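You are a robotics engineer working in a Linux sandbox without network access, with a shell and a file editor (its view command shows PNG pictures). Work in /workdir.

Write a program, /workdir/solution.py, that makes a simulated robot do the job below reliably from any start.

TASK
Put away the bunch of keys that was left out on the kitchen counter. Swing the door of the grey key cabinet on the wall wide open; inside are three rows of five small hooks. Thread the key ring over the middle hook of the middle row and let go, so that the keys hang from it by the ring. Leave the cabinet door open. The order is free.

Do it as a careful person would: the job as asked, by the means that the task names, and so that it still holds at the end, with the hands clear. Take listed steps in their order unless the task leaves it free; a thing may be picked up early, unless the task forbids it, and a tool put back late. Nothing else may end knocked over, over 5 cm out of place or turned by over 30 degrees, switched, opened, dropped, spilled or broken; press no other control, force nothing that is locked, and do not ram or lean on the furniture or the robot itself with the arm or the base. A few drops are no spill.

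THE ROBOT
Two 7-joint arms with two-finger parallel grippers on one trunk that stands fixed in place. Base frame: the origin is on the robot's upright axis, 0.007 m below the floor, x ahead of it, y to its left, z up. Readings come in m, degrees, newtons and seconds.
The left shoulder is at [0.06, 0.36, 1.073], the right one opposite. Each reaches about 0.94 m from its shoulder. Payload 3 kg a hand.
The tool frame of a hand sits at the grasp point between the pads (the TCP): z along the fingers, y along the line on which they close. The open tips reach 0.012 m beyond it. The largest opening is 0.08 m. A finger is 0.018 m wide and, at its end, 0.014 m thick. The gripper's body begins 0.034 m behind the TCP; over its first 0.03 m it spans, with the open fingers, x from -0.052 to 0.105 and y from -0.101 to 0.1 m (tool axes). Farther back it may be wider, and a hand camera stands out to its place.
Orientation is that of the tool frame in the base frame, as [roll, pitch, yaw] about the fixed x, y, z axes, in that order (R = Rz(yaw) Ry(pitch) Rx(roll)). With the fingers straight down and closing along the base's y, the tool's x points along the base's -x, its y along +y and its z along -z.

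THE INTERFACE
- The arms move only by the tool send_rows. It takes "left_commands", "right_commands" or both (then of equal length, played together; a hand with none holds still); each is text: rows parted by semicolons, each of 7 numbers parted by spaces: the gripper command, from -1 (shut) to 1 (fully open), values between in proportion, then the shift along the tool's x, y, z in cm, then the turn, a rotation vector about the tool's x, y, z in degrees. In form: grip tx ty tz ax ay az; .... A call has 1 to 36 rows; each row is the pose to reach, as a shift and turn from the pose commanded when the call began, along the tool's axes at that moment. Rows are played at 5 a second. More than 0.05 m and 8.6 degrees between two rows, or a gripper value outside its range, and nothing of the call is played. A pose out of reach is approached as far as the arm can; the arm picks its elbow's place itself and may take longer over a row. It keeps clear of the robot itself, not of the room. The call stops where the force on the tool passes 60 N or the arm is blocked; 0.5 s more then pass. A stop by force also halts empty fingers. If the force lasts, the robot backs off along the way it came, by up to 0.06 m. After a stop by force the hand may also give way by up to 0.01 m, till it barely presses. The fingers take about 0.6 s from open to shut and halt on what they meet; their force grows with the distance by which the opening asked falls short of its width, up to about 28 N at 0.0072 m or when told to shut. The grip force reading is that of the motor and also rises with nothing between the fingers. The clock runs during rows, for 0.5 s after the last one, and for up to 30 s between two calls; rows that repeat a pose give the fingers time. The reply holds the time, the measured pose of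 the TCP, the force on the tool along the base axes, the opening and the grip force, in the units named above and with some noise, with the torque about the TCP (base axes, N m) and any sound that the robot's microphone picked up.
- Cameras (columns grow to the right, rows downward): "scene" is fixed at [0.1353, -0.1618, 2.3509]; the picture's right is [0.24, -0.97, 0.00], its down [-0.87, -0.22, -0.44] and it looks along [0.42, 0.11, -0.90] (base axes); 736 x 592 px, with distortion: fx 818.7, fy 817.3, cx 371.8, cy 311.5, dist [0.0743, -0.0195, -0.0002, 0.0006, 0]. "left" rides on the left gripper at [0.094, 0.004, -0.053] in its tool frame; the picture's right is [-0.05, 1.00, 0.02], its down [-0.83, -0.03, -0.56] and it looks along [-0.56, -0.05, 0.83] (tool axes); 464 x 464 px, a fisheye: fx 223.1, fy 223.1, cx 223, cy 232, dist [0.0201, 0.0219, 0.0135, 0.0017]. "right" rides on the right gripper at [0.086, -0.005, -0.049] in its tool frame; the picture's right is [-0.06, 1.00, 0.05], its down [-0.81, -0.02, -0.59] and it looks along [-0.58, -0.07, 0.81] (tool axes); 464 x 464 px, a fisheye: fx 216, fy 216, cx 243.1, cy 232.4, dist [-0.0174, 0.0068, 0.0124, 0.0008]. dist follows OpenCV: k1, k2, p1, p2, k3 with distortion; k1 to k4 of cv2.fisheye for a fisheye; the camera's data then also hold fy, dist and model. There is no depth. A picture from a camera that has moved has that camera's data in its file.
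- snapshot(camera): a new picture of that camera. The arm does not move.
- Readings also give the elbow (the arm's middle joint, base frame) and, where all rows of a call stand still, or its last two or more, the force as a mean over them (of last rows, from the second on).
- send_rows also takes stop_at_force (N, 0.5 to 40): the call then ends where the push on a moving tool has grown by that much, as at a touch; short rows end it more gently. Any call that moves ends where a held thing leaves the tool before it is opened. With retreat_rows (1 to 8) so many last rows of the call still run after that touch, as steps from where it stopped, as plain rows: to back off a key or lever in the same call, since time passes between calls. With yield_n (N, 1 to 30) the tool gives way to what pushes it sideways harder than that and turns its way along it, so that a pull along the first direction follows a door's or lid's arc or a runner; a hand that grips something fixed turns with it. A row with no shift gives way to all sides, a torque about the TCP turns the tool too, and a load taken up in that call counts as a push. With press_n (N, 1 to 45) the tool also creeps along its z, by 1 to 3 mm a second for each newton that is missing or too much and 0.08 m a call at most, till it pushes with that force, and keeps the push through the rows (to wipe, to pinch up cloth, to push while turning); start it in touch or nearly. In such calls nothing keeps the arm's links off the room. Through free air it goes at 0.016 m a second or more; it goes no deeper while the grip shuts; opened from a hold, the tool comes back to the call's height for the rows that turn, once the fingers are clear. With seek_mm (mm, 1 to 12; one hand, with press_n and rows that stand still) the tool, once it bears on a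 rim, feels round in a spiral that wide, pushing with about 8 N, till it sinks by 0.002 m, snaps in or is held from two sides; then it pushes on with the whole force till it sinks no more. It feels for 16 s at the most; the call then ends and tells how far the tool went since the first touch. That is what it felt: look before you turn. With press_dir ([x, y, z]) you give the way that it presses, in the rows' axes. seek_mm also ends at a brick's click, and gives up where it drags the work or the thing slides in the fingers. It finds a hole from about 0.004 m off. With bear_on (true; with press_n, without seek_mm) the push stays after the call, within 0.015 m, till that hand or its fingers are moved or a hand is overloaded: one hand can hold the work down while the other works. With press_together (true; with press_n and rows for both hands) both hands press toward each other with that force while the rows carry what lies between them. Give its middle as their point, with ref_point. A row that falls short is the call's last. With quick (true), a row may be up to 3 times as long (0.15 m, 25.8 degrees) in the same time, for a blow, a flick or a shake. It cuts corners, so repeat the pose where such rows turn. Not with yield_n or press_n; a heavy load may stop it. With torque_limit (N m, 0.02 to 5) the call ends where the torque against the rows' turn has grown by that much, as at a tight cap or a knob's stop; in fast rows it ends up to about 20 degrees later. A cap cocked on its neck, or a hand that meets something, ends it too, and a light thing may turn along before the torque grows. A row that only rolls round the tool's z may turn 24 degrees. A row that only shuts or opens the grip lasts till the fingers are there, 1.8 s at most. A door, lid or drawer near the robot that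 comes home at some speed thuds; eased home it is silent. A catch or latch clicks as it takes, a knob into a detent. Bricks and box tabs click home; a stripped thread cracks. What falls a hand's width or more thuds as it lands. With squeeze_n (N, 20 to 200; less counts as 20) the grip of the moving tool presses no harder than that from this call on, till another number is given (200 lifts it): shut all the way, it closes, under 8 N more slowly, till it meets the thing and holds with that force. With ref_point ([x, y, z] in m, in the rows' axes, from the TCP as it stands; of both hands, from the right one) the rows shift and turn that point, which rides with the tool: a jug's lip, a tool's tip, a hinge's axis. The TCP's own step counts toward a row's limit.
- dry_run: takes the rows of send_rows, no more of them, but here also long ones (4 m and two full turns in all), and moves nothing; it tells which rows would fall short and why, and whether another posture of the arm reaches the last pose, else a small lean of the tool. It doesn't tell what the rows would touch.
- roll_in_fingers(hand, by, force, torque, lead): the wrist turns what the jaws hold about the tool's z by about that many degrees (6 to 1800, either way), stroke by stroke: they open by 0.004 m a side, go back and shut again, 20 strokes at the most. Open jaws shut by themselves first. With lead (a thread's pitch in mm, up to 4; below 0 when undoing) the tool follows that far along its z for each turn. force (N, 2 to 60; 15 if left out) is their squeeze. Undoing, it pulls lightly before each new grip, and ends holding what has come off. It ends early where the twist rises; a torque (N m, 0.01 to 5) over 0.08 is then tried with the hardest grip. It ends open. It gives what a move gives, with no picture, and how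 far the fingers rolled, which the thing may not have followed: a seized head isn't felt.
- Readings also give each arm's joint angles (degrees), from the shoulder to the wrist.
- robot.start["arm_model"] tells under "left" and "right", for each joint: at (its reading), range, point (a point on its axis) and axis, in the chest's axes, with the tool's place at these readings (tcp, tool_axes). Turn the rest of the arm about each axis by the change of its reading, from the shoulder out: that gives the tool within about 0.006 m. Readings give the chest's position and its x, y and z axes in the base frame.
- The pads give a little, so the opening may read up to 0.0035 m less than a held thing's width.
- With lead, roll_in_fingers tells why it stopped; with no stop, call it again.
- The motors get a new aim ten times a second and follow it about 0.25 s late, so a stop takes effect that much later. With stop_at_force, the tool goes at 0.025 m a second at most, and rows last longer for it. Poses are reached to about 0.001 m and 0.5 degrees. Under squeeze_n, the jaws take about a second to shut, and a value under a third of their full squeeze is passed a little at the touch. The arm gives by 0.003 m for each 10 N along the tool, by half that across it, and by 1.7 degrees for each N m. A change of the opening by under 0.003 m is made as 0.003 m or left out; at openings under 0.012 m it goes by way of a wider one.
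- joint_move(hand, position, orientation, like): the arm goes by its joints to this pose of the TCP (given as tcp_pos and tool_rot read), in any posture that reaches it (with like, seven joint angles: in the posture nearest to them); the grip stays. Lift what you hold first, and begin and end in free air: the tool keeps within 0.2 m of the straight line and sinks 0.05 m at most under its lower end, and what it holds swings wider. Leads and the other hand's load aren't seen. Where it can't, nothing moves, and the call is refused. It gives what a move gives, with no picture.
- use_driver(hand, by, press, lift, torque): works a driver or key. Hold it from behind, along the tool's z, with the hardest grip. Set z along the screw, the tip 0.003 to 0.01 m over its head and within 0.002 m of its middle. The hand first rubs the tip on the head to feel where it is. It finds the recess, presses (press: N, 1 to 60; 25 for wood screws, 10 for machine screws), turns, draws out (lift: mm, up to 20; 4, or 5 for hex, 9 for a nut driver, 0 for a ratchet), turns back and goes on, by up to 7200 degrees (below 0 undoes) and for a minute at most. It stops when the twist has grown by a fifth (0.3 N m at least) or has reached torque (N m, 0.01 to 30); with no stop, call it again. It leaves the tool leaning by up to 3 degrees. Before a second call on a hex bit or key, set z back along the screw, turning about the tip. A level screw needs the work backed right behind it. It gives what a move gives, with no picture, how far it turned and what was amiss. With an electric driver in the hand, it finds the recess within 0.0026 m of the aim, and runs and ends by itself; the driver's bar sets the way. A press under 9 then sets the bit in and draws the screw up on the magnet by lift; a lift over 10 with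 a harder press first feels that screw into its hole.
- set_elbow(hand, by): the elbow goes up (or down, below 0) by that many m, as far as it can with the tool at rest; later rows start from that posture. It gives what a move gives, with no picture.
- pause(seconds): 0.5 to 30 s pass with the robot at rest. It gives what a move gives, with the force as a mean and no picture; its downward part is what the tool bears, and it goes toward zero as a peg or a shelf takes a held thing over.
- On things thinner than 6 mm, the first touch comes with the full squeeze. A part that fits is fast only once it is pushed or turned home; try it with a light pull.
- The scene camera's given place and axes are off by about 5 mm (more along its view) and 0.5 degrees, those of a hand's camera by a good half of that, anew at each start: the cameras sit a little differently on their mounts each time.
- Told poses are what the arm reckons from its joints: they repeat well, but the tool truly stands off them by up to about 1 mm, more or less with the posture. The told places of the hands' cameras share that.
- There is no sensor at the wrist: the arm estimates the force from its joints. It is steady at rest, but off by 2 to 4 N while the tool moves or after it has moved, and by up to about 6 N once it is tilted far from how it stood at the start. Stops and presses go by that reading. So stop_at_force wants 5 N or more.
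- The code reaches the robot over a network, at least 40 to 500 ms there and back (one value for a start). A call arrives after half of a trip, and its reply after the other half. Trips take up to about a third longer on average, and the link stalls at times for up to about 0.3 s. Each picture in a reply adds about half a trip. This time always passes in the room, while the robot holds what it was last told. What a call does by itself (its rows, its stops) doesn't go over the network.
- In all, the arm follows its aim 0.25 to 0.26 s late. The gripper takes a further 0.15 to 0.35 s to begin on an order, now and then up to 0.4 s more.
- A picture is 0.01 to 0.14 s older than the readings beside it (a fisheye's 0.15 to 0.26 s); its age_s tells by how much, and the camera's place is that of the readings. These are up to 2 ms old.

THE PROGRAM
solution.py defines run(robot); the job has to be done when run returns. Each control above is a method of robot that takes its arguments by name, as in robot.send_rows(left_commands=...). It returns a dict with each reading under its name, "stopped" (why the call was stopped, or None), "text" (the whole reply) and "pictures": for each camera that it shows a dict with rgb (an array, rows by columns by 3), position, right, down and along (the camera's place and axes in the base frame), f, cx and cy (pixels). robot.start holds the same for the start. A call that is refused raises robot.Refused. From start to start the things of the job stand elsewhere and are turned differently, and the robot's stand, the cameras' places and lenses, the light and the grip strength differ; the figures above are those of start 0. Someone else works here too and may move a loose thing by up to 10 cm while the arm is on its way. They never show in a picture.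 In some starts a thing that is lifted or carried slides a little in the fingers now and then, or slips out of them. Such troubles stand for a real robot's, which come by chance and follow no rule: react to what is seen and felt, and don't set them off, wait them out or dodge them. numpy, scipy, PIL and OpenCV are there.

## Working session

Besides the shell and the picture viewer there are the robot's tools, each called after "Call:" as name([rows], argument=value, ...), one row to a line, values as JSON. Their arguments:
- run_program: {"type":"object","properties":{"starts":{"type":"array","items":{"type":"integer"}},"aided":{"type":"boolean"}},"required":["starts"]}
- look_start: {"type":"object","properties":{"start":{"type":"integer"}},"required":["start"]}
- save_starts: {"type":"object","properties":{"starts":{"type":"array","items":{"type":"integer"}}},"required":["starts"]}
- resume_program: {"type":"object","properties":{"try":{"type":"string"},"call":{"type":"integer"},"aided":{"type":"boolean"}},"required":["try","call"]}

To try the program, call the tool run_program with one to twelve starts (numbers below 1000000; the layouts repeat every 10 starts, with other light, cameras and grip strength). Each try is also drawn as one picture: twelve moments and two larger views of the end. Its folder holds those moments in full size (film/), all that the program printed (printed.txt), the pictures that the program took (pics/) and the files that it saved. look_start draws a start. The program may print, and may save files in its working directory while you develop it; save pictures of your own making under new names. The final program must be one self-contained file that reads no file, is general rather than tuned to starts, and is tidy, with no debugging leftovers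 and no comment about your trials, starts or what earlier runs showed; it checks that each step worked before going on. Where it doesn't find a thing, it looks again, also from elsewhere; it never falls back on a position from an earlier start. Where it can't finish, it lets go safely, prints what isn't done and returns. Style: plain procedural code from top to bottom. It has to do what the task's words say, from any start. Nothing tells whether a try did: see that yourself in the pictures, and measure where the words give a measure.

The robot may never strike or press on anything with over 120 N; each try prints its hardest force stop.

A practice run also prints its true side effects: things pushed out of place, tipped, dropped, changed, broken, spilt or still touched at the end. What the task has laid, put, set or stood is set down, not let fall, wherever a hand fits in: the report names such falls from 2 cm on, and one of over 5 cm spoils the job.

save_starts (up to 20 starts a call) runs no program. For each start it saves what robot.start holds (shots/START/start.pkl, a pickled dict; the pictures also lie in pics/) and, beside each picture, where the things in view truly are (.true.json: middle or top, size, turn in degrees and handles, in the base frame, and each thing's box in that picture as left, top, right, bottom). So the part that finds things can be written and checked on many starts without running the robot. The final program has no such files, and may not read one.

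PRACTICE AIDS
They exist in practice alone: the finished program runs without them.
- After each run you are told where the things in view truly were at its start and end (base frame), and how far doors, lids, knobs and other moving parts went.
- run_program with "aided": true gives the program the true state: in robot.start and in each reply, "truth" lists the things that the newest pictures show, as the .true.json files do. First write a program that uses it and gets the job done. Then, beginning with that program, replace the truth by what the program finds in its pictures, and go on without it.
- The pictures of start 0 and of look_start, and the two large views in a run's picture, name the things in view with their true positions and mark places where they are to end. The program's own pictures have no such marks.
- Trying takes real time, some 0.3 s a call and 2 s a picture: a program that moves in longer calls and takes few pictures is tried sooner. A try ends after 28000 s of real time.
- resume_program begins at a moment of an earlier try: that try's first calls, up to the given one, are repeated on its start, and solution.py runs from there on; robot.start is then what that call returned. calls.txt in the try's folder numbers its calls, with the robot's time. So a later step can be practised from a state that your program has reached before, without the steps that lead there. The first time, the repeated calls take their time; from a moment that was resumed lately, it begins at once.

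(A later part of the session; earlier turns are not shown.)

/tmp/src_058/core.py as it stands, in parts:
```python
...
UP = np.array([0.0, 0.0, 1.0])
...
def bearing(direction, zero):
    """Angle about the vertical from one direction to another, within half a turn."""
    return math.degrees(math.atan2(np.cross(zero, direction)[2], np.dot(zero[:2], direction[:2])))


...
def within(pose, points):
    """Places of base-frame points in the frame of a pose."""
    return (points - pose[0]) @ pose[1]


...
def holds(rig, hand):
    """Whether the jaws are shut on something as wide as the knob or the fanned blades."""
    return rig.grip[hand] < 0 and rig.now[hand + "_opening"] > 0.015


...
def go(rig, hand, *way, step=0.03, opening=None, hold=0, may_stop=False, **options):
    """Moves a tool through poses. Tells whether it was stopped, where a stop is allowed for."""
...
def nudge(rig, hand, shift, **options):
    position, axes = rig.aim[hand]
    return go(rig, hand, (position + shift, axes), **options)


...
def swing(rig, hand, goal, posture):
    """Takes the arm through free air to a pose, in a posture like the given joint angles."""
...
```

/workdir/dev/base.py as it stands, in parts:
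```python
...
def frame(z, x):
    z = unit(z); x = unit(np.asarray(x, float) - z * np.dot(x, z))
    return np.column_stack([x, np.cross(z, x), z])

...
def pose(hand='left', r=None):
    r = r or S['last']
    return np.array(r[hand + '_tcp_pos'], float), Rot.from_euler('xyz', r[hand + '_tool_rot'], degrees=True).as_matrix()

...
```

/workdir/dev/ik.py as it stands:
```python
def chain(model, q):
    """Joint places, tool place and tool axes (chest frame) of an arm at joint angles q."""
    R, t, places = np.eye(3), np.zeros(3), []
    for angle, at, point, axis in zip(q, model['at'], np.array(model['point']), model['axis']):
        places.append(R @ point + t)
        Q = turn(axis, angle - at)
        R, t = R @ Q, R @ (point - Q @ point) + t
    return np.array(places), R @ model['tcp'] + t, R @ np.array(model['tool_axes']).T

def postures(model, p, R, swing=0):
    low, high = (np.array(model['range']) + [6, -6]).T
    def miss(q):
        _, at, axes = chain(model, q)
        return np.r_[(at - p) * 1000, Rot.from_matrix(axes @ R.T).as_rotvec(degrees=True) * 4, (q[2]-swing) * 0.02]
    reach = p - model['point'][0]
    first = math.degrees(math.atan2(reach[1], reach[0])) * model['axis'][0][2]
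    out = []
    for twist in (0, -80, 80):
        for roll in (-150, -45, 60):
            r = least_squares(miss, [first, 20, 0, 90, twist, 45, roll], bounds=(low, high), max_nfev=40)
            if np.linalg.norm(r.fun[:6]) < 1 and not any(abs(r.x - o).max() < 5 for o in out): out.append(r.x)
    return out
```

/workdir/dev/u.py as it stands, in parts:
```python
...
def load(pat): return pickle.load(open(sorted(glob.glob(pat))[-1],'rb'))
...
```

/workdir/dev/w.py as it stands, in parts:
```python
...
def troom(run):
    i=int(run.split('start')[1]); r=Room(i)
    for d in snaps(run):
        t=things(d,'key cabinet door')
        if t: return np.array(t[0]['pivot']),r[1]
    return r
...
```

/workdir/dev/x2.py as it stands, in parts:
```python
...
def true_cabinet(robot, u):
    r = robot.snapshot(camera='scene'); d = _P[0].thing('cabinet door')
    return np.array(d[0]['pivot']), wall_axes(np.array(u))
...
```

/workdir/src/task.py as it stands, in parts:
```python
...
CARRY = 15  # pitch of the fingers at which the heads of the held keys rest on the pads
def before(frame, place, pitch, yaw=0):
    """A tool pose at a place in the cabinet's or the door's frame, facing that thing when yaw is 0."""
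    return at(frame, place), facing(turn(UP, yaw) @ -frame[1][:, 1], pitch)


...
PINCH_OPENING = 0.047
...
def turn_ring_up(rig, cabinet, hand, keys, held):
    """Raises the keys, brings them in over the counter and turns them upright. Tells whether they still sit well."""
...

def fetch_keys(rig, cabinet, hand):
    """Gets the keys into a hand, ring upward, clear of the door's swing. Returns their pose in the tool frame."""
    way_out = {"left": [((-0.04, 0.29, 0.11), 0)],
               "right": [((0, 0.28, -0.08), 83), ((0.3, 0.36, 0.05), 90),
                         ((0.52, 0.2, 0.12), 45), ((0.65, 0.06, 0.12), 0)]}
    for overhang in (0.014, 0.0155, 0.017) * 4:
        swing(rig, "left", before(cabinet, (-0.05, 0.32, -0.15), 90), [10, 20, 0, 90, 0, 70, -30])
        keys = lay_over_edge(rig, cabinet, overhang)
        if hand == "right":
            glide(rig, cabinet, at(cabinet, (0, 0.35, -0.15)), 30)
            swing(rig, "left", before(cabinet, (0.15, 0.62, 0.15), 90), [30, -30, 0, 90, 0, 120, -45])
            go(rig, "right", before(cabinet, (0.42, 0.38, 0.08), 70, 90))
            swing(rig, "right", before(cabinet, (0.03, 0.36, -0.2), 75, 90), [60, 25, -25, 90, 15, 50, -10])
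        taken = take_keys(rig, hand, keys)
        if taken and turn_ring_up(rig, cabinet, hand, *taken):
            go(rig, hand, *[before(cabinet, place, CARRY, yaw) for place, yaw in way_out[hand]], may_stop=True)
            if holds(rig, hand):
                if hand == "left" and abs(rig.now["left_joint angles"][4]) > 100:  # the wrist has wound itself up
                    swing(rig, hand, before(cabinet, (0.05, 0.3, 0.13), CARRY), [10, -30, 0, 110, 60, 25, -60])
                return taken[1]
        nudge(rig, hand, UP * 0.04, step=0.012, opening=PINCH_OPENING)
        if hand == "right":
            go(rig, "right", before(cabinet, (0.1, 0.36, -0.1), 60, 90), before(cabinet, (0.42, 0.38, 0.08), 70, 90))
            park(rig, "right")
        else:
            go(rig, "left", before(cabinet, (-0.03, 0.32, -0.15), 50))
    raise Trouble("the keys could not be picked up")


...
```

```bash
cd /workdir && cat > dev/e14.py <<'E'
exec(open('dev/w.py').read())
from scipy.optimize import least_squares
Rot=Rotation
exec(open('dev/ik.py').read())
exec(open('src/task.py').read())
M=pickle.load(open('shots/0/start.pkl','rb'))['arm_model']['right']
CH=np.array([0,0,1.073])
def ik(pose,like):
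    low, high = (np.array(M['range']) + [1, -1]).T
    def miss(q):
        _, a, axes = chain(M, q)
        return np.r_[(a+CH - pose[0]) * 1000, Rot.from_matrix(axes @ pose[1].T).as_rotvec(degrees=True) * 4, (q-like) * 0.02]
    r=least_squares(miss,np.clip(like,low+.1,high-.1),bounds=(low,high)); return r.x,np.linalg.norm(r.fun[:6])
def desc(C,q):
    pl,a,ax=chain(M,q); z=ax[:,2]
    return '%s pitch %.0f yaw %.0f roll %.0f elbow %s wrist %s'%(within(C,a+CH).round(2), math.degrees(math.asin(-z[2])), bearing(z,-C[1][:,1]), math.degrees(math.asin(ax[2,1])), (pl[3]+CH).round(2),(pl[5]+CH).round(2))
if __name__=='__main__':
  for r,q0 in (('042_start40',[33,48,13,82,19,-26,-24]),('042_start44',[58,41,-28,101,0,-32,18]),('042_start44',[48,38,-12,101,8,-33,3]),('042_start49',[14,53,33,78,20,-24,-43])):
    C=troom(r); print(r,desc(C,q0))
    qa,e=ik(before(C,(0,0.28,-0.08),15,83),np.array(q0,float)); print('A',qa.round(),e)
    for goal,like in ((before(C,(0.3,0.36,0.05),15,90),[45,-50,0,150,0,0,0]),(before(C,(0.52,0.2,0.12),15,45),[0,-80,0,150,0,30,0])):
      qb,e=ik(goal,np.array(like,float)); print('B',qb.round(),e)
      for t in np.linspace(0,1,7): print('   ',desc(C,qa+(qb-qa)*t))
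E
python dev/e14.py
```

```text
042_start40 [-0.09  0.25 -0.24] pitch 16 yaw 82 roll 1 elbow [ 0.29 -0.19  1.22] wrist [0.53 0.07 1.05]
A [ 35.  19.  11. 105.  27. -21. -26.] 0.0061705212905144614
B [ 42. -43.   4. 150.   0.  -2.   3.] 0.0019193260119120318
    [-0.    0.28 -0.08] pitch 15 yaw 83 roll 0 elbow [ 0.2  -0.24  1.35] wrist [0.45 0.02 1.2 ]
    [ 0.04  0.3  -0.03] pitch 14 yaw 86 roll -0 elbow [ 0.15 -0.27  1.37] wrist [ 0.41 -0.    1.25]
    [0.09 0.32 0.01] pitch 14 yaw 87 roll -1 elbow [ 0.11 -0.31  1.39] wrist [ 0.37 -0.03  1.28]
    [0.14 0.34 0.03] pitch 14 yaw 89 roll -1 elbow [ 0.06 -0.34  1.4 ] wrist [ 0.33 -0.07  1.31]
    [0.19 0.35 0.05] pitch 14 yaw 90 roll -1 elbow [ 0.02 -0.38  1.4 ] wrist [ 0.29 -0.11  1.32]
    [0.25 0.36 0.06] pitch 15 yaw 90 roll -1 elbow [-0.02 -0.42  1.38] wrist [ 0.25 -0.15  1.33]
    [0.3  0.36 0.05] pitch 15 yaw 90 roll 0 elbow [-0.06 -0.46  1.36] wrist [ 0.22 -0.18  1.33]
B [ -1. -80.  10. 153.   2.  32.   8.] 0.0016875551235301402
    [-0.    0.28 -0.08] pitch 15 yaw 83 roll 0 elbow [ 0.2  -0.24  1.35] wrist [0.45 0.02 1.2 ]
    [0.07 0.24 0.02] pitch 14 yaw 81 roll 1 elbow [ 0.13 -0.3   1.39] wrist [ 0.43 -0.05  1.3 ]
    [0.16 0.21 0.09] pitch 14 yaw 78 roll 1 elbow [ 0.06 -0.35  1.4 ] wrist [ 0.38 -0.13  1.37]
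    [0.25 0.19 0.14] pitch 14 yaw 72 roll 0 elbow [-0.03 -0.37  1.39] wrist [ 0.32 -0.2   1.41]
    [0.35 0.19 0.15] pitch 15 yaw 65 roll -0 elbow [-0.12 -0.38  1.35] wrist [ 0.25 -0.25  1.43]
    [0.44 0.19 0.15] pitch 15 yaw 55 roll -1 elbow [-0.19 -0.37  1.29] wrist [ 0.17 -0.28  1.42]
    [0.52 0.2  0.12] pitch 15 yaw 45 roll -0 elbow [-0.24 -0.34  1.21] wrist [ 0.11 -0.3   1.4 ]
042_start44 [-0.1   0.29 -0.24] pitch 16 yaw 82 roll -1 elbow [ 0.23 -0.16  1.26] wrist [ 0.53 -0.03  1.04]
A [ 66.   9. -33. 122.   2. -24.   4.] 0.011237055112724999
B [ 37. -57.   5. 158.   0.   5.   4.] 0.002608532174773504
    [-0.    0.28 -0.08] pitch 15 yaw 83 roll 0 elbow [ 0.15 -0.27  1.37] wrist [ 0.45 -0.09  1.19]
    [ 0.04  0.28 -0.05] pitch 16 yaw 86 roll 6 elbow [ 0.12 -0.32  1.39] wrist [ 0.41 -0.11  1.23]
    [ 0.09  0.29 -0.01] pitch 17 yaw 89 roll 9 elbow [ 0.09 -0.37  1.4 ] wrist [ 0.38 -0.14  1.27]
    [0.14 0.31 0.02] pitch 16 yaw 92 roll 10 elbow [ 0.04 -0.42  1.39] wrist [ 0.33 -0.17  1.3 ]
    [0.2  0.33 0.04] pitch 16 yaw 93 roll 9 elbow [-0.01 -0.45  1.38] wrist [ 0.28 -0.19  1.32]
    [0.25 0.34 0.05] pitch 15 yaw 93 roll 5 elbow [-0.07 -0.48  1.35] wrist [ 0.23 -0.22  1.33]
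    [0.3  0.36 0.05] pitch 15 yaw 90 roll 0 elbow [-0.12 -0.49  1.31] wrist [ 0.18 -0.24  1.32]
B [ -5. -90.   4. 154.  -1.  41.   5.] 0.002000062107899875
    [-0.    0.28 -0.08] pitch 15 yaw 83 roll 0 elbow [ 0.15 -0.27  1.37] wrist [ 0.45 -0.09  1.19]
    [ 0.07  0.2  -0.01] pitch 17 yaw 80 roll 8 elbow [ 0.11 -0.35  1.4 ] wrist [ 0.43 -0.17  1.27]
    [0.16 0.14 0.06] pitch 17 yaw 77 roll 13 elbow [ 0.04 -0.42  1.39] wrist [ 0.39 -0.25  1.34]
    [0.26 0.12 0.11] pitch 16 yaw 74 roll 14 elbow [-0.05 -0.45  1.37] wrist [ 0.32 -0.32  1.39]
    [0.36 0.13 0.14] pitch 16 yaw 68 roll 11 elbow [-0.14 -0.44  1.31] wrist [ 0.22 -0.36  1.42]
    [0.45 0.16 0.14] pitch 15 yaw 58 roll 6 elbow [-0.22 -0.4   1.24] wrist [ 0.13 -0.36  1.42]
    [0.52 0.2  0.12] pitch 15 yaw 45 roll -0 elbow [-0.25 -0.33  1.15] wrist [ 0.06 -0.34  1.39]
042_start44 [-0.1   0.3  -0.23] pitch 15 yaw 83 roll 1 elbow [ 0.25 -0.18  1.27] wrist [ 0.51 -0.01  1.04]
A [ 51.   8. -14. 121.   9. -24.  -5.] 0.0065127300079660545
B [ 37. -57.   5. 158.   0.   5.   4.] 0.002608532174773504
    [-0.    0.28 -0.08] pitch 15 yaw 83 roll 0 elbow [ 0.15 -0.28  1.37] wrist [ 0.44 -0.07  1.19]
    [ 0.04  0.29 -0.04] pitch 15 yaw 86 roll 3 elbow [ 0.12 -0.32  1.39] wrist [ 0.4  -0.1   1.24]
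    [0.09 0.3  0.  ] pitch 15 yaw 88 roll 5 elbow [ 0.07 -0.36  1.4 ] wrist [ 0.36 -0.13  1.28]
    [0.14 0.32 0.03] pitch 15 yaw 91 roll 6 elbow [ 0.02 -0.4   1.39] wrist [ 0.32 -0.16  1.31]
    [0.2  0.34 0.05] pitch 15 yaw 92 roll 5 elbow [-0.03 -0.44  1.38] wrist [ 0.27 -0.18  1.32]
    [0.25 0.35 0.06] pitch 15 yaw 92 roll 3 elbow [-0.07 -0.47  1.35] wrist [ 0.22 -0.21  1.33]
    [0.3  0.36 0.05] pitch 15 yaw 90 roll 0 elbow [-0.12 -0.49  1.31] wrist [ 0.18 -0.24  1.32]
B [ -5. -90.   4. 154.  -1.  41.   5.] 0.002000062107899875
    [-0.    0.28 -0.08] pitch 15 yaw 83 roll 0 elbow [ 0.15 -0.28  1.37] wrist [ 0.44 -0.07  1.19]
    [0.07 0.21 0.01] pitch 15 yaw 80 roll 5 elbow [ 0.1  -0.35  1.4 ] wrist [ 0.42 -0.16  1.28]
    [0.16 0.17 0.08] pitch 15 yaw 76 roll 7 elbow [ 0.02 -0.4   1.39] wrist [ 0.37 -0.23  1.35]
    [0.26 0.15 0.12] pitch 15 yaw 72 roll 7 elbow [-0.07 -0.42  1.37] wrist [ 0.3 -0.3  1.4]
    [0.36 0.15 0.15] pitch 15 yaw 65 roll 6 elbow [-0.15 -0.42  1.31] wrist [ 0.21 -0.34  1.42]
    [0.45 0.17 0.14] pitch 15 yaw 56 roll 3 elbow [-0.22 -0.38  1.24] wrist [ 0.13 -0.35  1.42]
    [0.52 0.2  0.12] pitch 15 yaw 45 roll -0 elbow [-0.25 -0.33  1.15] wrist [ 0.06 -0.34  1.39]
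042_start49 [-0.1   0.18 -0.24] pitch 15 yaw 83 roll 0 elbow [ 0.33 -0.25  1.21] wrist [0.59 0.02 1.06]
A [ 22.  21.  28. 102.  44. -23. -47.] 0.016191556641502482
B [ 38. -44.   7. 150.   1.  -2.   4.] 0.0031617486871206952
    [-0.    0.28 -0.08] pitch 15 yaw 83 roll 0 elbow [ 0.21 -0.26  1.34] wrist [0.44 0.03 1.22]
    [ 0.04  0.31 -0.03] pitch 13 yaw 86 roll -2 elbow [ 0.16 -0.28  1.37] wrist [0.4  0.01 1.26]
    [0.08 0.34 0.01] pitch 13 yaw 89 roll -4 elbow [ 0.11 -0.3   1.39] wrist [ 0.36 -0.02  1.29]
    [0.14 0.35 0.04] pitch 13 yaw 90 roll -4 elbow [ 0.06 -0.33  1.4 ] wrist [ 0.33 -0.06  1.31]
    [0.19 0.36 0.05] pitch 14 yaw 90 roll -4 elbow [ 0.01 -0.37  1.4 ] wrist [ 0.29 -0.1   1.33]
    [0.25 0.36 0.06] pitch 14 yaw 90 roll -3 elbow [-0.03 -0.41  1.38] wrist [ 0.25 -0.14  1.33]
    [0.3  0.36 0.05] pitch 15 yaw 90 roll 0 elbow [-0.07 -0.45  1.36] wrist [ 0.22 -0.19  1.33]
B [ -3. -82.  11. 153.   2.  34.   9.] 0.002024947534343293
    [-0.    0.28 -0.08] pitch 15 yaw 83 roll 0 elbow [ 0.21 -0.26  1.34] wrist [0.44 0.03 1.22]
    [0.06 0.26 0.02] pitch 13 yaw 83 roll -2 elbow [ 0.14 -0.3   1.38] wrist [ 0.42 -0.04  1.31]
    [0.14 0.24 0.1 ] pitch 12 yaw 81 roll -4 elbow [ 0.05 -0.33  1.4 ] wrist [ 0.37 -0.11  1.37]
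    [0.23 0.22 0.14] pitch 13 yaw 75 roll -6 elbow [-0.04 -0.35  1.38] wrist [ 0.31 -0.17  1.41]
    [0.33 0.21 0.16] pitch 14 yaw 66 roll -6 elbow [-0.12 -0.35  1.34] wrist [ 0.24 -0.23  1.43]
    [0.43 0.2  0.15] pitch 15 yaw 56 roll -4 elbow [-0.19 -0.34  1.28] wrist [ 0.17 -0.27  1.42]
    [0.52 0.2  0.12] pitch 15 yaw 45 roll -0 elbow [-0.24 -0.33  1.2 ] wrist [ 0.1 -0.3  1.4]
```

```bash
cd /workdir && cat > dev/e15.py <<'E'
__name__='x'
exec(open('dev/e14.py').read())
for r,q0 in (('042_start40',[33,48,13,82,19,-26,-24]),('042_start44',[58,41,-28,101,0,-32,18]),('042_start49',[14,53,33,78,20,-24,-43])):
    C=troom(r); print(r,desc(C,q0))
    qa,e=ik(before(C,(0,0.28,-0.08),15,83),np.array(q0,float)); print('A',qa.round(),e)
    for goal,like in ((before(C,(0.3,0.36,0.1),15,90),[40,-50,0,145,0,10,0]),(before(C,(0.65,0.06,0.12),15,0),[-40,-80,0,150,0,35,0])):
      qb,e=ik(goal,np.array(like,float)); print('B',qb.round(),e)
      for t in np.linspace(0,1,7): print('   ',desc(C,qa+(qb-qa)*t))
      qa=qb
E
python dev/e15.py
```

```text
042_start40 [-0.09  0.25 -0.24] pitch 16 yaw 82 roll 1 elbow [ 0.29 -0.19  1.22] wrist [0.53 0.07 1.05]
A [ 35.  19.  11. 105.  27. -21. -26.] 0.0061705212905144614
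B [ 42. -43.   4. 143.   1.   5.   2.] 0.0011849073802025652
    [-0.    0.28 -0.08] pitch 15 yaw 83 roll 0 elbow [ 0.2  -0.24  1.35] wrist [0.45 0.02 1.2 ]
    [ 0.04  0.3  -0.02] pitch 14 yaw 86 roll -0 elbow [ 0.15 -0.27  1.37] wrist [ 0.41 -0.    1.26]
    [0.08 0.32 0.02] pitch 14 yaw 88 roll -0 elbow [ 0.11 -0.31  1.39] wrist [ 0.37 -0.03  1.3 ]
    [0.14 0.34 0.06] pitch 14 yaw 89 roll -1 elbow [ 0.06 -0.34  1.4 ] wrist [ 0.33 -0.07  1.33]
    [0.19 0.35 0.08] pitch 14 yaw 90 roll -1 elbow [ 0.02 -0.38  1.4 ] wrist [ 0.29 -0.1   1.36]
    [0.25 0.36 0.1 ] pitch 15 yaw 90 roll -0 elbow [-0.02 -0.42  1.38] wrist [ 0.25 -0.14  1.37]
    [0.3  0.36 0.1 ] pitch 15 yaw 90 roll 0 elbow [-0.06 -0.46  1.36] wrist [ 0.22 -0.18  1.38]
B [-47. -77.  15. 151.   2.  30.  13.] 0.0030399859960620304
    [0.3  0.36 0.1 ] pitch 15 yaw 90 roll 0 elbow [-0.06 -0.46  1.36] wrist [ 0.22 -0.18  1.38]
    [0.33 0.27 0.11] pitch 15 yaw 76 roll 0 elbow [-0.11 -0.44  1.34] wrist [ 0.23 -0.23  1.39]
    [0.38 0.19 0.12] pitch 15 yaw 61 roll 1 elbow [-0.15 -0.39  1.32] wrist [ 0.22 -0.27  1.4 ]
    [0.45 0.13 0.12] pitch 15 yaw 47 roll 1 elbow [-0.17 -0.34  1.3 ] wrist [ 0.21 -0.31  1.4 ]
    [0.51 0.09 0.13] pitch 15 yaw 31 roll 0 elbow [-0.18 -0.27  1.28] wrist [ 0.19 -0.33  1.4 ]
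    [0.58 0.07 0.12] pitch 15 yaw 16 roll 0 elbow [-0.16 -0.2   1.25] wrist [ 0.17 -0.34  1.4 ]
    [0.65 0.06 0.12] pitch 15 yaw 0 roll -0 elbow [-0.12 -0.13  1.22] wrist [ 0.16 -0.34  1.4 ]
042_start44 [-0.1   0.29 -0.24] pitch 16 yaw 82 roll -1 elbow [ 0.23 -0.16  1.26] wrist [ 0.53 -0.03  1.04]
A [ 66.   9. -33. 122.   2. -24.   4.] 0.011237055112724999
B [ 37. -56.   5. 150.   0.  11.   4.] 0.0015612606604353248
    [-0.    0.28 -0.08] pitch 15 yaw 83 roll 0 elbow [ 0.15 -0.27  1.37] wrist [ 0.45 -0.09  1.19]
    [ 0.04  0.28 -0.04] pitch 16 yaw 86 roll 6 elbow [ 0.12 -0.32  1.39] wrist [ 0.42 -0.11  1.24]
    [0.08 0.29 0.  ] pitch 17 yaw 89 roll 9 elbow [ 0.09 -0.37  1.4 ] wrist [ 0.38 -0.14  1.28]
    [0.13 0.3  0.04] pitch 16 yaw 92 roll 10 elbow [ 0.04 -0.41  1.39] wrist [ 0.34 -0.17  1.32]
    [0.19 0.32 0.07] pitch 16 yaw 93 roll 9 elbow [-0.01 -0.45  1.38] wrist [ 0.29 -0.19  1.35]
    [0.25 0.34 0.09] pitch 15 yaw 92 roll 5 elbow [-0.06 -0.47  1.35] wrist [ 0.23 -0.22  1.37]
    [0.3  0.36 0.1 ] pitch 15 yaw 90 roll 0 elbow [-0.12 -0.49  1.32] wrist [ 0.18 -0.23  1.37]
B [-50. -80.   6. 154.  -1.  31.   7.] 0.0020806481567121286
    [0.3  0.36 0.1 ] pitch 15 yaw 90 roll 0 elbow [-0.12 -0.49  1.32] wrist [ 0.18 -0.23  1.37]
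    [0.32 0.27 0.11] pitch 15 yaw 75 roll -0 elbow [-0.16 -0.44  1.3 ] wrist [ 0.19 -0.28  1.38]
    [0.37 0.19 0.11] pitch 15 yaw 60 roll -0 elbow [-0.19 -0.39  1.29] wrist [ 0.18 -0.31  1.39]
    [0.43 0.12 0.12] pitch 15 yaw 45 roll -0 elbow [-0.2  -0.32  1.27] wrist [ 0.17 -0.34  1.39]
    [0.5  0.08 0.12] pitch 15 yaw 30 roll -0 elbow [-0.19 -0.26  1.25] wrist [ 0.15 -0.36  1.39]
    [0.58 0.06 0.12] pitch 15 yaw 15 roll -0 elbow [-0.17 -0.19  1.23] wrist [ 0.14 -0.37  1.4 ]
    [0.65 0.06 0.12] pitch 15 yaw 0 roll -0 elbow [-0.13 -0.13  1.21] wrist [ 0.12 -0.38  1.4 ]
042_start49 [-0.1   0.18 -0.24] pitch 15 yaw 83 roll 0 elbow [ 0.33 -0.25  1.21] wrist [0.59 0.02 1.06]
A [ 22.  21.  28. 102.  44. -23. -47.] 0.016191556641502482
B [ 38. -44.   6. 143.   0.   6.   4.] 0.0019445088464930729
    [-0.    0.28 -0.08] pitch 15 yaw 83 roll 0 elbow [ 0.21 -0.26  1.34] wrist [0.44 0.03 1.22]
    [ 0.03  0.32 -0.02] pitch 13 yaw 87 roll -2 elbow [ 0.16 -0.28  1.37] wrist [0.41 0.01 1.27]
    [0.08 0.34 0.03] pitch 13 yaw 90 roll -3 elbow [ 0.11 -0.3   1.39] wrist [ 0.37 -0.02  1.3 ]
    [0.13 0.36 0.06] pitch 13 yaw 91 roll -4 elbow [ 0.06 -0.33  1.4 ] wrist [ 0.33 -0.05  1.34]
    [0.19 0.37 0.09] pitch 14 yaw 91 roll -4 elbow [ 0.01 -0.37  1.4 ] wrist [ 0.29 -0.09  1.36]
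    [0.24 0.37 0.1 ] pitch 14 yaw 91 roll -2 elbow [-0.03 -0.41  1.38] wrist [ 0.25 -0.14  1.37]
    [0.3  0.36 0.1 ] pitch 15 yaw 90 roll 0 elbow [-0.07 -0.45  1.36] wrist [ 0.22 -0.19  1.38]
B [-49. -79.  15. 151.   2.  32.  13.] 0.0030488906615674344
    [0.3  0.36 0.1 ] pitch 15 yaw 90 roll 0 elbow [-0.07 -0.45  1.36] wrist [ 0.22 -0.19  1.38]
    [0.33 0.27 0.11] pitch 15 yaw 76 roll 0 elbow [-0.12 -0.43  1.34] wrist [ 0.22 -0.24  1.39]
    [0.38 0.19 0.12] pitch 15 yaw 61 roll 0 elbow [-0.15 -0.38  1.32] wrist [ 0.22 -0.28  1.4 ]
    [0.45 0.13 0.12] pitch 15 yaw 46 roll 0 elbow [-0.18 -0.32  1.3 ] wrist [ 0.2  -0.31  1.4 ]
    [0.51 0.09 0.13] pitch 15 yaw 31 roll 0 elbow [-0.18 -0.26  1.27] wrist [ 0.18 -0.33  1.4 ]
    [0.58 0.07 0.12] pitch 15 yaw 16 roll 0 elbow [-0.16 -0.19  1.24] wrist [ 0.17 -0.34  1.4 ]
    [0.65 0.06 0.12] pitch 15 yaw 0 roll -0 elbow [-0.12 -0.13  1.21] wrist [ 0.15 -0.34  1.4 ]
```

```bash
cd /workdir && for r in runs/04[0-2]_* runs/045_* runs/05[5-7]_*; do r=${r#runs/}; [ -f runs/$r/log.txt ] && grep -q "turn_ring_up left" runs/$r/log.txt && { echo -n "$r: "; dev/ql $r "(turn_ring_up|[0-9] (send_rows|joint_move) fetch_keys|push_wide_open) left" 200 | awk '/turn_ring_up/{f=1} f' | tail -7 | sed -E 's/.* (joint_move )?([a-z_]+) left .* q (\[[^]]*\])(.*)/\1\3\4/' | cut -c1-70 | tr -s ' ' | tr '\n' ' '; echo; }; done
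```

```text
040_start13: [14,15,-7,118,3,47,39]  [-17,-2,17,136,120,45,-140]  [-5,-31,22,143,115,29,-113]  [-62,-28,108,98,133,-1,-105]  [-35,-11,60,118,120,18,-115]  [-9,-18,56,113,116,-24,-94]  
040_start37: [-92,15,165,139,59,-33,-49] (row 1: joint 3,6 at its end ; short by  [-92,15,165,139,59,-32,-50] (row 1: joint 3,6 at its end ; short by  [-91,10,164,134,59,-33,-49] (row 2: joint 3,6 at its end ; short by  [-83,-16,140,111,34,-19,-18]  [-114,-8,130,116,-61,-33,55]  [-104,7,165,113,90,-33,-82] (row 6: joint 3,6 at its end ; short by  [-104,7,165,113,91,-33,-83] (row 1: joint 3,6 at its end ; short by  
040_start38: [-59,-96,24,174,90,66,-68] (row 1: joint 4 at its end ; short by 0.0 [-59,-97,24,174,90,65,-68] (row 1: joint 2,4 at its end ; short by 0 [-58,-97,25,174,90,65,-67] (row 1: joint 2,4 at its end ; short by 0 [-58,-98,25,174,90,65,-66] (row 1: joint 2,4 at its end ; short by 0 [-58,-98,25,174,90,65,-66] (row 1: joint 2,4 at its end ; short by 0 [-57,-99,26,174,90,65,-65] (row 1: joint 2,4 at its end ; short by 0 [-56,-99,26,174,90,64,-64] (row 1: joint 2,4 at its end ; short by 0 
041_start37: [26,42,-6,72,4,66,75]  [-33,52,62,113,-21,-25,-31]  [-90,40,122,119,-20,11,-13]  [-101,36,138,124,-22,10,-2]  [-82,-6,132,95,-28,7,33]  [-70,21,110,109,-20,5,0]  [-105,25,157,114,-72,32,67]  
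041_start38: [-20,6,-9,128,2,46,68]  [-16,-12,-20,144,118,40,-141]  [-33,-52,-8,138,58,46,-69]  [-24,-64,-4,144,46,38,-51]  [-41,-51,46,128,61,19,-27]  [-28,-47,10,137,64,28,-60]  [-48,-77,28,141,49,38,-18]  
042_start41: [10,16,1,116,-1,48,59]  [-34,0,37,134,114,47,-138]  [-36,-22,37,111,86,48,-82]  [-52,-49,75,96,92,31,-46]  [-56,-30,66,103,95,42,-73]  [-41,-61,52,118,82,35,-37]  
042_start42: [22,27,-16,99,9,55,40]  [-30,11,33,121,111,40,-136]  [-32,-18,29,109,82,49,-82]  [-50,-43,74,99,89,29,-50]  [-53,-23,61,104,89,40,-74]  [-42,-57,50,119,80,35,-40]  
042_start43: [11,15,-5,118,2,48,38]  [-20,-2,20,137,120,44,-140]  [-20,-23,23,116,81,39,-79]  [-53,-39,83,95,74,18,-36]  [-38,-20,56,107,82,26,-70]  [-39,-57,53,119,68,28,-26]  
042_start45: [20,25,-11,101,6,55,48]  [-37,12,42,121,106,41,-134]  [-38,-17,37,107,84,52,-82]  [-49,-49,70,99,96,36,-51]  [-59,-29,65,102,95,48,-75]  [-42,-60,49,118,86,41,-43]  
042_start46: [26,23,-15,107,8,51,53]  [-35,9,41,126,112,42,-138]  [-34,-22,35,113,87,51,-84]  [-45,-49,72,100,94,32,-50]  [-51,-30,62,106,96,44,-76]  [-37,-62,50,121,84,37,-40]  
042_start47: [30,44,-11,70,8,68,74]  [-34,54,67,113,-12,-24,-42]  [-95,36,127,120,-5,10,-23]  [-83,-8,132,94,-28,7,35]  [-71,21,110,109,-23,4,3]  [-102,25,155,114,-74,34,68]  
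042_start48: [-20,6,-9,128,1,46,70]  [-15,-12,-20,144,118,40,-141]  [-33,-52,-9,138,57,46,-69]  [-51,-62,48,127,76,31,-35]  [-46,-50,18,136,76,40,-66]  [-57,-82,28,141,59,46,-25]  
045_start61: [11,16,0,115,0,48,59]  [7,7,-3,129,0,44,56]  [7,2,-3,126,0,52,56]  [29,-13,-15,133,36,30,-59]  [10,3,4,104,0,74,-32]  [11,17,0,114,0,49,60]  [-40,1,44,133,116,45,-138]  
045_start62: [24,21,-17,112,10,36,12] stopped in row 5 (left hand): the held thing  [25,17,-18,110,8,40,13]  [24,-12,-17,130,38,34,-64]  [21,4,-14,102,1,75,-37]  [29,27,-23,101,13,55,39] stopped in row 4 (left hand): the held thing  [29,24,-24,99,12,59,40]  [32,-13,-25,131,35,32,-62]  
045_start65: [20,26,-12,100,6,55,48]  [23,43,-9,72,7,66,56]  [23,40,-9,67,6,73,56]  [16,-10,-5,127,41,36,-67]  [15,6,-3,98,0,75,-37]  
045_start66: [29,24,-19,106,10,52,48]  [25,11,-20,125,5,45,29]  [24,6,-20,122,2,52,31]  [41,-14,-26,134,34,29,-60]  [20,3,-6,105,0,73,-34]  
055_start71: [-11,9,23,133,32,12,-49]  [-11,9,23,133,32,12,-48]  [-10,4,22,132,29,18,-45]  [-8,-12,20,131,47,35,-66]  [-10,4,24,103,-2,74,-30]  [5,16,6,115,-2,48,58]  [-57,0,60,134,116,46,-138]  
055_start72: [2,17,7,120,30,16,-47]  [2,17,7,120,30,17,-47]  [3,13,6,120,26,21,-44]  [-1,-11,6,130,45,36,-69]  [14,4,-7,101,0,74,-36]  [22,26,-16,100,8,54,38]  [-32,11,35,121,110,40,-136]  
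055_start75: [-1,17,12,119,5,22,-9]  [-1,17,12,119,5,22,-9]  [-1,13,12,117,5,27,-9]  [-6,-10,15,128,46,38,-69]  [-5,6,18,99,-2,76,-35]  [12,25,-2,100,1,55,54]  [-69,63,94,123,64,-6,-128]  
055_start77: [29,32,-6,94,-1,36,28]  [29,32,-6,94,-1,36,28]  [29,29,-6,92,-1,40,28]  [22,-15,-2,135,34,27,-51]  [18,1,1,105,0,74,-26]  [30,42,-11,72,8,66,73]  [-34,53,65,114,-13,-25,-39]  
055_start78: [-21,-1,-8,142,-4,21,25]  [-21,-1,-8,142,-3,21,25]  [-21,-5,-8,140,-4,27,24]  [-14,-60,-29,162,-1,41,-38]  [-36,-33,-2,138,-1,75,-40]  [-23,6,-6,128,1,46,70]  [-22,-12,-14,145,119,42,-141]  
056_start73: [-16,4,26,132,96,16,-111]  [-16,4,26,132,96,16,-111]  [-16,-1,25,133,86,18,-98]  [-18,-18,26,136,52,34,-67]  [6,-1,5,109,0,72,-29]  [14,14,-7,119,3,47,36]  [-15,-2,15,137,120,45,-140]  
056_start76: [-29,12,40,124,94,21,-118]  [-29,12,40,124,93,22,-118]  [-29,7,40,124,87,24,-108]  [-29,-16,38,131,56,40,-75]  [8,3,6,105,0,73,-34]  [18,23,-8,106,5,51,55]  [-57,17,64,125,107,36,-141]  
057_start81: [1,3,13,104,0,74,-31]  [10,16,2,116,0,49,59]  [-33,0,37,134,117,46,-138]  [-35,-22,37,112,86,47,-81]  [-53,-50,76,94,90,31,-43]  [-56,-30,66,103,94,41,-72]  [-41,-61,53,117,80,35,-35]  
```

```bash
cd /workdir && python - <<'E'
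s=open('src/task.py').read()
old=s[s.index('def fetch_keys'):s.index('    for overhang in (0.014')]
new='''def carry_clear(rig, cabinet, hand):
    """Takes the upright keys out of the door's swing. Tells whether they are still held."""
    place, yaw = ((-0.04, 0.29, 0.11), 0) if hand == "left" else ((0, 0.28, -0.08), 83)
    go(rig, hand, before(cabinet, place, CARRY, yaw), may_stop=True)
    if not holds(rig, hand):
        return False
    if hand == "right":  # by the joints, as the wrist straightens on this way and could wind itself up
        swing(rig, hand, before(cabinet, (0.3, 0.36, 0.1), CARRY, 90), [40, -50, 0, 145, 0, 10, 0])
        swing(rig, hand, before(cabinet, (0.65, 0.06, 0.12), CARRY), [-40, -80, 0, 150, 0, 35, 0])
    elif abs(rig.now["left_joint angles"][4]) > 100:
        swing(rig, hand, before(cabinet, (0.05, 0.3, 0.13), CARRY), [10, -30, 0, 110, 60, 25, -60])
    return holds(rig, hand)


def fetch_keys(rig, cabinet, hand):
    """Gets the keys into a hand, ring upward, clear of the door's swing. Returns their pose in the tool frame."""
'''
s=s.replace(old,new)
old=s[s.index('        if taken and turn_ring_up'):s.index('        nudge(rig, hand, UP * 0.04, step=0.012, opening=PINCH_OPENING)')]
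new='''        if taken and turn_ring_up(rig, cabinet, hand, *taken) and carry_clear(rig, cabinet, hand):
            return taken[1]
'''
s=s.replace(old,new)
open('src/task.py','w').write(s)
E
dev/mk; sed -n 40,200p runs/058_start109/calls.txt | awk '{printf "%s:%s ", $1,$4}' | sed 's/send_rows/r/g; s/snapshot/S/g; s/pause/p/g; s/joint_move/J/g'; ls runs/058_start109/pics | grep png | tr '\n' ' '
```

```text
1000 solution.py
40:r 41:r 42:r 43:r 44:r 45:r 46:r 47:p 48:S 49:r 50:p 51:S 52:r 53:r 54:p 55:S 56:r 57:r 58:r 59:r 60:r 61:r 62:r 63:r 64:p 65:S 66:r 67:p 68:S 69:r 70:J 71:r 72:J 73:r 74:p 75:S 76:r 77:p 78:S 79:r 80:r 81:r 82:r 83:r 84:p 85:r 86:r 87:r 88:p 89:S 90:r 91:r 92:J 93:J 94:r 95:p 96:S 97:r 98:p 99:S 100:r 101:p 102:S 103:r 104:r 105:r 106:r 107:r 108:r 109:p 110:S 111:r 112:p 113:S 114:r 115:r 116:p 117:S 118:r 119:r 120:r 121:r 122:r 123:r 124:r 125:r 126:r 127:p 128:S 129:r 130:p 131:S 132:r 133:J 134:r 135:J 136:r 137:p 138:S 139:r 140:p 141:S 142:r 143:r 144:r 145:r 146:r 147:r 148:p 149:S 150:r 151:J 152:r 153:p 154:S 155:r 156:p 157:S 158:r 159:r 160:r 161:r 162:r 163:r 164:r 165:r 166:r 167:p 168:S 169:r 170:J 171:r 172:r 173:p 174:S 175:r 176:p 177:S 178:r 179:p 180:S 181:r 182:p 183:S 184:r 185:r 186:r 187:r 188:r 189:r 190:p 191:S 192:r 193:p 194:S 000_left.png 000_right.png 000_scene.png 006_left.png 011_left.png 015_left.png 018_left.png 023_left.png 037_left.png 040_left.png 045_left.png 059_left.png 062_left.png 067_left.png 079_left.png 083_left.png 092_right.png 095_right.png 109_right.png 117_left.png 121_left.png 124_left.png 134_left.png 137_left.png 142_left.png 154_left.png 158_left.png 166_right.png 169_right.png 178_right.png 184_left.png 187_left.png 200_left.png 207_right.png 210_right.png 213_right.png 216_right.png 225_right.png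 228_right.png 
```

Call:
run_program(starts=[104,100,109], aided=true)

```text
start 104: the program ran to its end; ended at 210 s after 117 calls; force stops 0; side effects: none; picture: runs/061_start104/film.png
truly, at the start (base frame, m): key cabinet door middle [0.696, -0.281, 1.306], turned to 0.0 degrees (shut 0.0, open 105.0); bunch of keys middle [0.724, 0.113, 0.944], turned 124.0 degrees
truly, at the end (base frame, m): key cabinet door middle [0.735, -0.051, 1.306], turned to 102.3 degrees (shut 0.0, open 105.0); bunch of keys middle [0.727, -0.319, 1.284], turned 91.0 degrees; middle third key hook top [0.726, -0.318, 1.315], turned -141.0 degrees
truly, parts that move: key cabinet door turns from 0 (shut) to 105 (open) degrees: 0 at the start, 0 to 102.3 on the way, 102.3 at the end; microwave door turns from 0 (shut) to 100 (open) degrees: 0 at the start, 0 to 0 on the way, 0 at the end; microwave time dial turns from 0 (shut) to 330 (open) degrees: -0 at the start, -0 to -0 on the way, -0 at the end; microwave stop button slides from 0 (shut) to 2 (open) mm: -0 at the start, -0 to -0 on the way, -0 at the end; coffee machine switch turns from -7 (shut) to 7 (open) degrees: -7 at the start, -7 to -7 on the way, -7 at the end; microwave turntable turns from 0 (shut) to 90 (open) degrees: 0 at the start, 0 to 0 on the way, 0 at the end; microwave start button slides from 0 (shut) to 2 (open) mm: -0 at the start, -0 to -0 on the way, -0 at the end; right counter cupboard door turns from 0 (shut) to 94 (open) degrees: 0 at the start, 0 to 0 on the way, 0 at the end
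REFUSED fetch_keys/carry_clear joint_move it found no way there; nothing moved
cpu 21

start 100: the program ran to its end; ended at 203 s after 120 calls; force stops 0; side effects: none; picture: runs/061_start100/film.png
truly, at the start (base frame, m): key cabinet door middle [0.709, -0.146, 1.307], turned to 18.2 degrees (shut 0.0, open 105.0); bunch of keys middle [0.748, 0.167, 0.945], turned 134.0 degrees; middle third key hook top [0.772, -0.218, 1.316], turned -136.0 degrees
truly, at the end (base frame, m): key cabinet door middle [0.757, 0.049, 1.307], turned to 102.4 degrees (shut 0.0, open 105.0); bunch of keys middle [0.773, -0.22, 1.284], turned 101.0 degrees; middle third key hook top [0.772, -0.218, 1.316], turned -136.0 degrees
truly, parts that move: key cabinet door turns from 0 (shut) to 105 (open) degrees: 18.2 at the start, 18.2 to 102.4 on the way, 102.4 at the end; microwave door turns from 0 (shut) to 100 (open) degrees: 0 at the start, 0 to 0 on the way, 0 at the end; microwave time dial turns from 0 (shut) to 330 (open) degrees: -0 at the start, -0 to -0 on the way, -0 at the end; microwave stop button slides from 0 (shut) to 2 (open) mm: -0 at the start, -0 to -0 on the way, -0 at the end; coffee machine switch turns from -7 (shut) to 7 (open) degrees: -7 at the start, -7 to -7 on the way, -7 at the end; microwave start button slides from 0 (shut) to 2 (open) mm: -0 at the start, -0 to -0 on the way, -0 at the end; microwave turntable turns from 0 (shut) to 90 (open) degrees: 0 at the start, 0 to 0 on the way, 0 at the end; right counter cupboard door turns from 0 (shut) to 94 (open) degrees: 0 at the start, 0 to 0 on the way, 0 at the end
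REFUSED fetch_keys/carry_clear joint_move it found no way there; nothing moved
cpu 21

start 109: the program ran to its end; ended at 188 s after 108 calls; force stops 0; side effects: house keys on the floor; house keys was dropped, not set down; picture: runs/061_start109/film.png
truly, at the start (base frame, m): key cabinet door middle [0.706, -0.167, 1.307], turned to 20.4 degrees (shut 0.0, open 105.0); bunch of keys middle [0.818, 0.086, 0.945], turned 118.0 degrees
truly, at the end (base frame, m): key cabinet door middle [0.764, 0.02, 1.307], turned to 101.8 degrees (shut 0.0, open 105.0); bunch of keys middle [0.735, -0.13, 1.125], turned -57.0 degrees; middle third key hook top [0.768, -0.247, 1.316], turned -139.0 degrees
truly, parts that move: key cabinet door turns from 0 (shut) to 105 (open) degrees: 20.4 at the start, 20.4 to 101.8 on the way, 101.8 at the end; microwave door turns from 0 (shut) to 100 (open) degrees: 0 at the start, 0 to 0 on the way, 0 at the end; microwave time dial turns from 0 (shut) to 330 (open) degrees: -0 at the start, -0 to -0 on the way, -0 at the end; microwave stop button slides from 0 (shut) to 2 (open) mm: -0 at the start, -0 to -0 on the way, -0 at the end; coffee machine switch turns from -7 (shut) to 7 (open) degrees: -7 at the start, -7 to -7 on the way, -7 at the end; microwave start button slides from 0 (shut) to 2 (open) mm: -0 at the start, -0 to -0 on the way, -0 at the end; microwave turntable turns from 0 (shut) to 90 (open) degrees: 0 at the start, 0 to 0 on the way, 0 at the end; right counter cupboard door turns from 0 (shut) to 94 (open) degrees: 0 at the start, 0 to 0 on the way, 0 at the end
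REFUSED fetch_keys/carry_clear joint_move it found no way there; nothing moved
REFUSED fetch_keys/carry_clear joint_move it found no way there; nothing moved
Stopping: the right hand was stopped on its way.
Not done: the keys do not hang on the middle hook.
cpu 20
```

```bash
cd /workdir && for r in 061_start104 061_start100 061_start109; do echo $r; dev/ql $r "right|# held|# grip" 260 | sed -n '3,40p'; done
```

```text
061_start104
55 joint_move fetch_keys right t 96.9 o 0.0801 0.1 q [57,12,-16,102,4,50,1]  
56 take_keys right t 98.9 o 0.0471 0.1 q [40,55,-10,44,10,78,-21]  
59 take_keys right t 101.5 o 0.0471 0.0 q [44,47,-14,64,11,70,-24]  
62 take_keys right t 104.3 o 0.0471 0.0 q [44,47,-14,64,11,70,-23]  
63 feel right t 107.4 o 0.0471 0.0 q [44,48,-14,66,11,68,-23]  
64 take_keys right t 110.0 o 0.0356 27.7 q [44,48,-14,66,11,68,-23]  
# grip 0.00 o 0.0356 dz 2.6
65 take_keys right t 111.0 o 0.0356 27.6 q [44,48,-14,66,11,68,-23]  
66 turn_ring_up right t 112.6 o 0.0356 27.6 q [42,57,-13,46,11,76,-21]  
67 turn_ring_up right t 116.4 o 0.0356 27.2 q [59,41,-30,102,-1,-33,20]  
# held 0.57 [-24.4,3.0,2.6][-178.   -0.  -29.] o 0.0356 err [-0.4,0.7,-0.8]
70 carry_clear right t 119.9 o 0.0356 27.2 q [68,10,-34,122,3,-25,4]  
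71 joint_move carry_clear right t 123.2 o 0.0356 27.6 q [37,-56,6,150,-1,11,6]  
72 carry_clear right t 127.2 o 0.0356 27.7 q [-36,-81,0,153,-26,37,25]  
93  right t 178.6 o 0.0356 27.7 q [-42,-70,36,142,-16,41,51]  
94 locate_hooks right t 180.9 o 0.0356 27.2 q [-60,-57,60,107,-12,58,61]  
97 locate_hooks right t 183.8 o 0.0356 27.3 q [-81,-50,71,98,-13,48,63]  
100 locate_hooks right t 186.3 o 0.0356 27.3 q [-73,-54,66,117,-14,38,65]  
103 hang_keys right t 190.6 o 0.0354 27.1 q [-81,-49,75,111,-12,39,66]  
# held 0.71 [-24.1,2.7,2.6][180.   0. -30.] o 0.0354 err [0.6,1.3,-0.8]
106 hang_keys right t 195.5 o 0.0354 26.4 q [-86,-48,78,111,-12,35,66]  
107 feel right t 198.0 o 0.0354 27.4 q [-86,-48,78,112,-12,35,67] stopped in row 9 (right hand): the force on the tool changed by as much as was asked; the commanded pose now lies on the row's line,as far along as the tool got 
108 feel right t 199.4 o 0.0354 27.6 q [-86,-48,78,112,-12,35,67] stopped in row 4 (right hand): the force on the tool changed by as much as was asked; the commanded pose now lies on the row's line,as far along as the tool got 
109 hang_keys right t 201.7 o 0.0705 0.1 q [-86,-48,78,112,-12,35,67]  
110 hang_keys right t 204.1 o 0.0705 0.0 q [-79,-50,75,114,-11,38,68]  
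111 hang_keys right t 205.3 o 0.0705 0.1 q [-71,-44,70,106,-8,53,61]  
114 hang_keys right t 208.4 o 0.0705 0.1 q [-49,-55,59,114,-6,65,62]  
061_start100
55 joint_move fetch_keys right t 93.3 o 0.08 0.0 q [63,26,-21,84,10,57,-3]  
56 take_keys right t 95.2 o 0.047 0.1 q [46,59,-16,44,17,57,-7]  
59 take_keys right t 97.5 o 0.047 0.1 q [46,58,-17,47,15,68,-5]  
62 take_keys right t 100.1 o 0.047 0.0 q [46,60,-16,44,15,70,-5]  
63 feel right t 103.0 o 0.047 0.1 q [46,60,-16,46,15,67,-5]  
64 take_keys right t 105.8 o 0.0354 27.6 q [46,60,-16,46,15,67,-5]  
# grip 0.00 o 0.0354 dz 2.2
65 take_keys right t 106.7 o 0.0354 27.3 q [46,60,-16,46,15,68,-5]  
66 take_keys right t 108.4 o 0.0354 26.8 q [45,60,-16,42,14,79,-5]  
67 take_keys right t 110.7 o 0.0353 26.6 q [46,60,-16,46,14,76,-5]  
68 take_keys right t 111.8 o 0.0353 26.7 q [45,60,-16,44,14,78,-5]  
69 turn_ring_up right t 113.8 o 0.0353 26.5 q [45,61,-15,46,16,55,-6]  
70 turn_ring_up right t 116.3 o 0.0353 26.6 q [35,48,10,82,18,-26,-21]  
# held 0.54 [-26.1,2.8,2.7][-180.    0.  -31.] o 0.0353 err [-1.3,0.3,1.1]
73 carry_clear right t 119.4 o 0.0353 25.9 q [39,19,7,104,26,-21,-24]  
74 joint_move carry_clear right t 121.9 o 0.0353 26.8 q [41,-42,5,142,-2,5,5]  
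75 carry_clear right t 125.7 o 0.0353 26.3 q [-34,-76,9,150,-22,35,31]  
96  right t 174.4 o 0.0353 27.4 q [-44,-64,44,133,-15,42,55]  
97 locate_hooks right t 176.6 o 0.0353 26.8 q [-68,-54,69,92,-11,62,63]  
100 locate_hooks right t 179.2 o 0.0353 26.3 q [-91,-51,81,81,-9,54,62]  
103 locate_hooks right t 181.5 o 0.0353 26.6 q [-79,-54,75,103,-11,43,66]  
106 hang_keys right t 185.5 o 0.0353 27.0 q [-88,-51,85,97,-8,44,66]  
# held 0.68 [-25.4,2.1,2.7][-179.    0.  -30.] o 0.0353 err [-1.2,0.2,1.0]
109 hang_keys right t 190.2 o 0.0353 26.7 q [-93,-50,88,96,-7,41,66]  
110 feel right t 192.0 o 0.0353 26.7 q [-93,-51,88,96,-7,41,66] stopped in row 6 (right hand): the force on the tool changed by as much as was asked; the commanded pose now lies on the row's line,as far along as the tool got 
111 feel right t 193.5 o 0.0353 27.2 q [-93,-51,88,96,-7,41,66] stopped in row 5 (right hand): the force on the tool changed by as much as was asked; the commanded pose now lies on the row's line,as far along as the tool got 
112 hang_keys right t 195.8 o 0.0703 0.1 q [-93,-51,88,96,-7,41,66]  
113 hang_keys right t 198.2 o 0.0703 0.1 q [-87,-52,85,99,-7,43,67]  
114 hang_keys right t 199.3 o 0.0703 0.1 q [-82,-45,82,91,-5,58,62]  
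117 hang_keys right t 202.2 o 0.0703 0.1 q [-56,-51,69,101,-5,68,64]  
061_start109
55 joint_move fetch_keys right t 95.0 o 0.0799 0.0 q [64,24,-23,87,11,56,-2]  
56 take_keys right t 97.4 o 0.047 0.0 q [41,61,-22,43,18,52,3]  
59 take_keys right t 100.1 o 0.047 0.0 q [40,61,-20,44,17,65,3]  
62 take_keys right t 102.7 o 0.047 0.1 q [41,60,-20,46,17,63,3]  
63 feel right t 105.7 o 0.047 0.1 q [41,60,-20,48,17,60,2]  
64 take_keys right t 108.1 o 0.0355 25.2 q [41,61,-19,47,17,61,2]  
# grip 0.00 o 0.0355 dz 6.5
65 take_keys right t 109.1 o 0.0355 25.5 q [41,61,-19,46,17,62,3]  
66 take_keys right t 110.7 o 0.0355 25.1 q [40,60,-19,45,16,72,3]  
67 take_keys right t 113.1 o 0.0355 24.5 q [42,60,-22,48,20,70,2]  
68 take_keys right t 114.3 o 0.0355 25.0 q [42,60,-22,46,19,72,2]  
69 turn_ring_up right t 116.3 o 0.0355 24.7 q [42,63,-22,46,20,50,2]  
70 turn_ring_up right t 118.8 o 0.0352 23.7 q [15,54,32,76,19,-24,-42]  
# held 0.52 [-19.2,3.3,3.0][180.   0. -26.] o 0.0352 err [4.5,1.5,-1.4]
73 carry_clear right t 122.5 o 0.0352 24.3 q [22,20,29,102,46,-24,-49]  
74 carry_clear right t 125.7 o 0.0352 24.2 q [33,-45,12,143,12,6,-4]  
75 carry_clear right t 129.7 o 0.0348 22.9 q [-43,-79,11,152,-9,34,21]  
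96  right t 176.9 o 0.0344 23.2 q [-51,-71,45,135,-2,41,46]  
97 locate_hooks right t 179.1 o 0.034 22.2 q [-72,-63,64,94,1,61,56]  
100 locate_hooks right t 181.9 o 0.034 21.2 q [-92,-59,75,84,2,53,57]  
103 locate_hooks right t 184.3 o 0.034 21.5 q [-82,-63,71,105,3,42,57]  
106 hang_keys right t 188.4 o 0.0137 0.0 q [-90,-59,80,98,6,45,58] stopped in row 5 (right hand): the held thing left the tool; the commanded pose is now the measured one heard: thud
```

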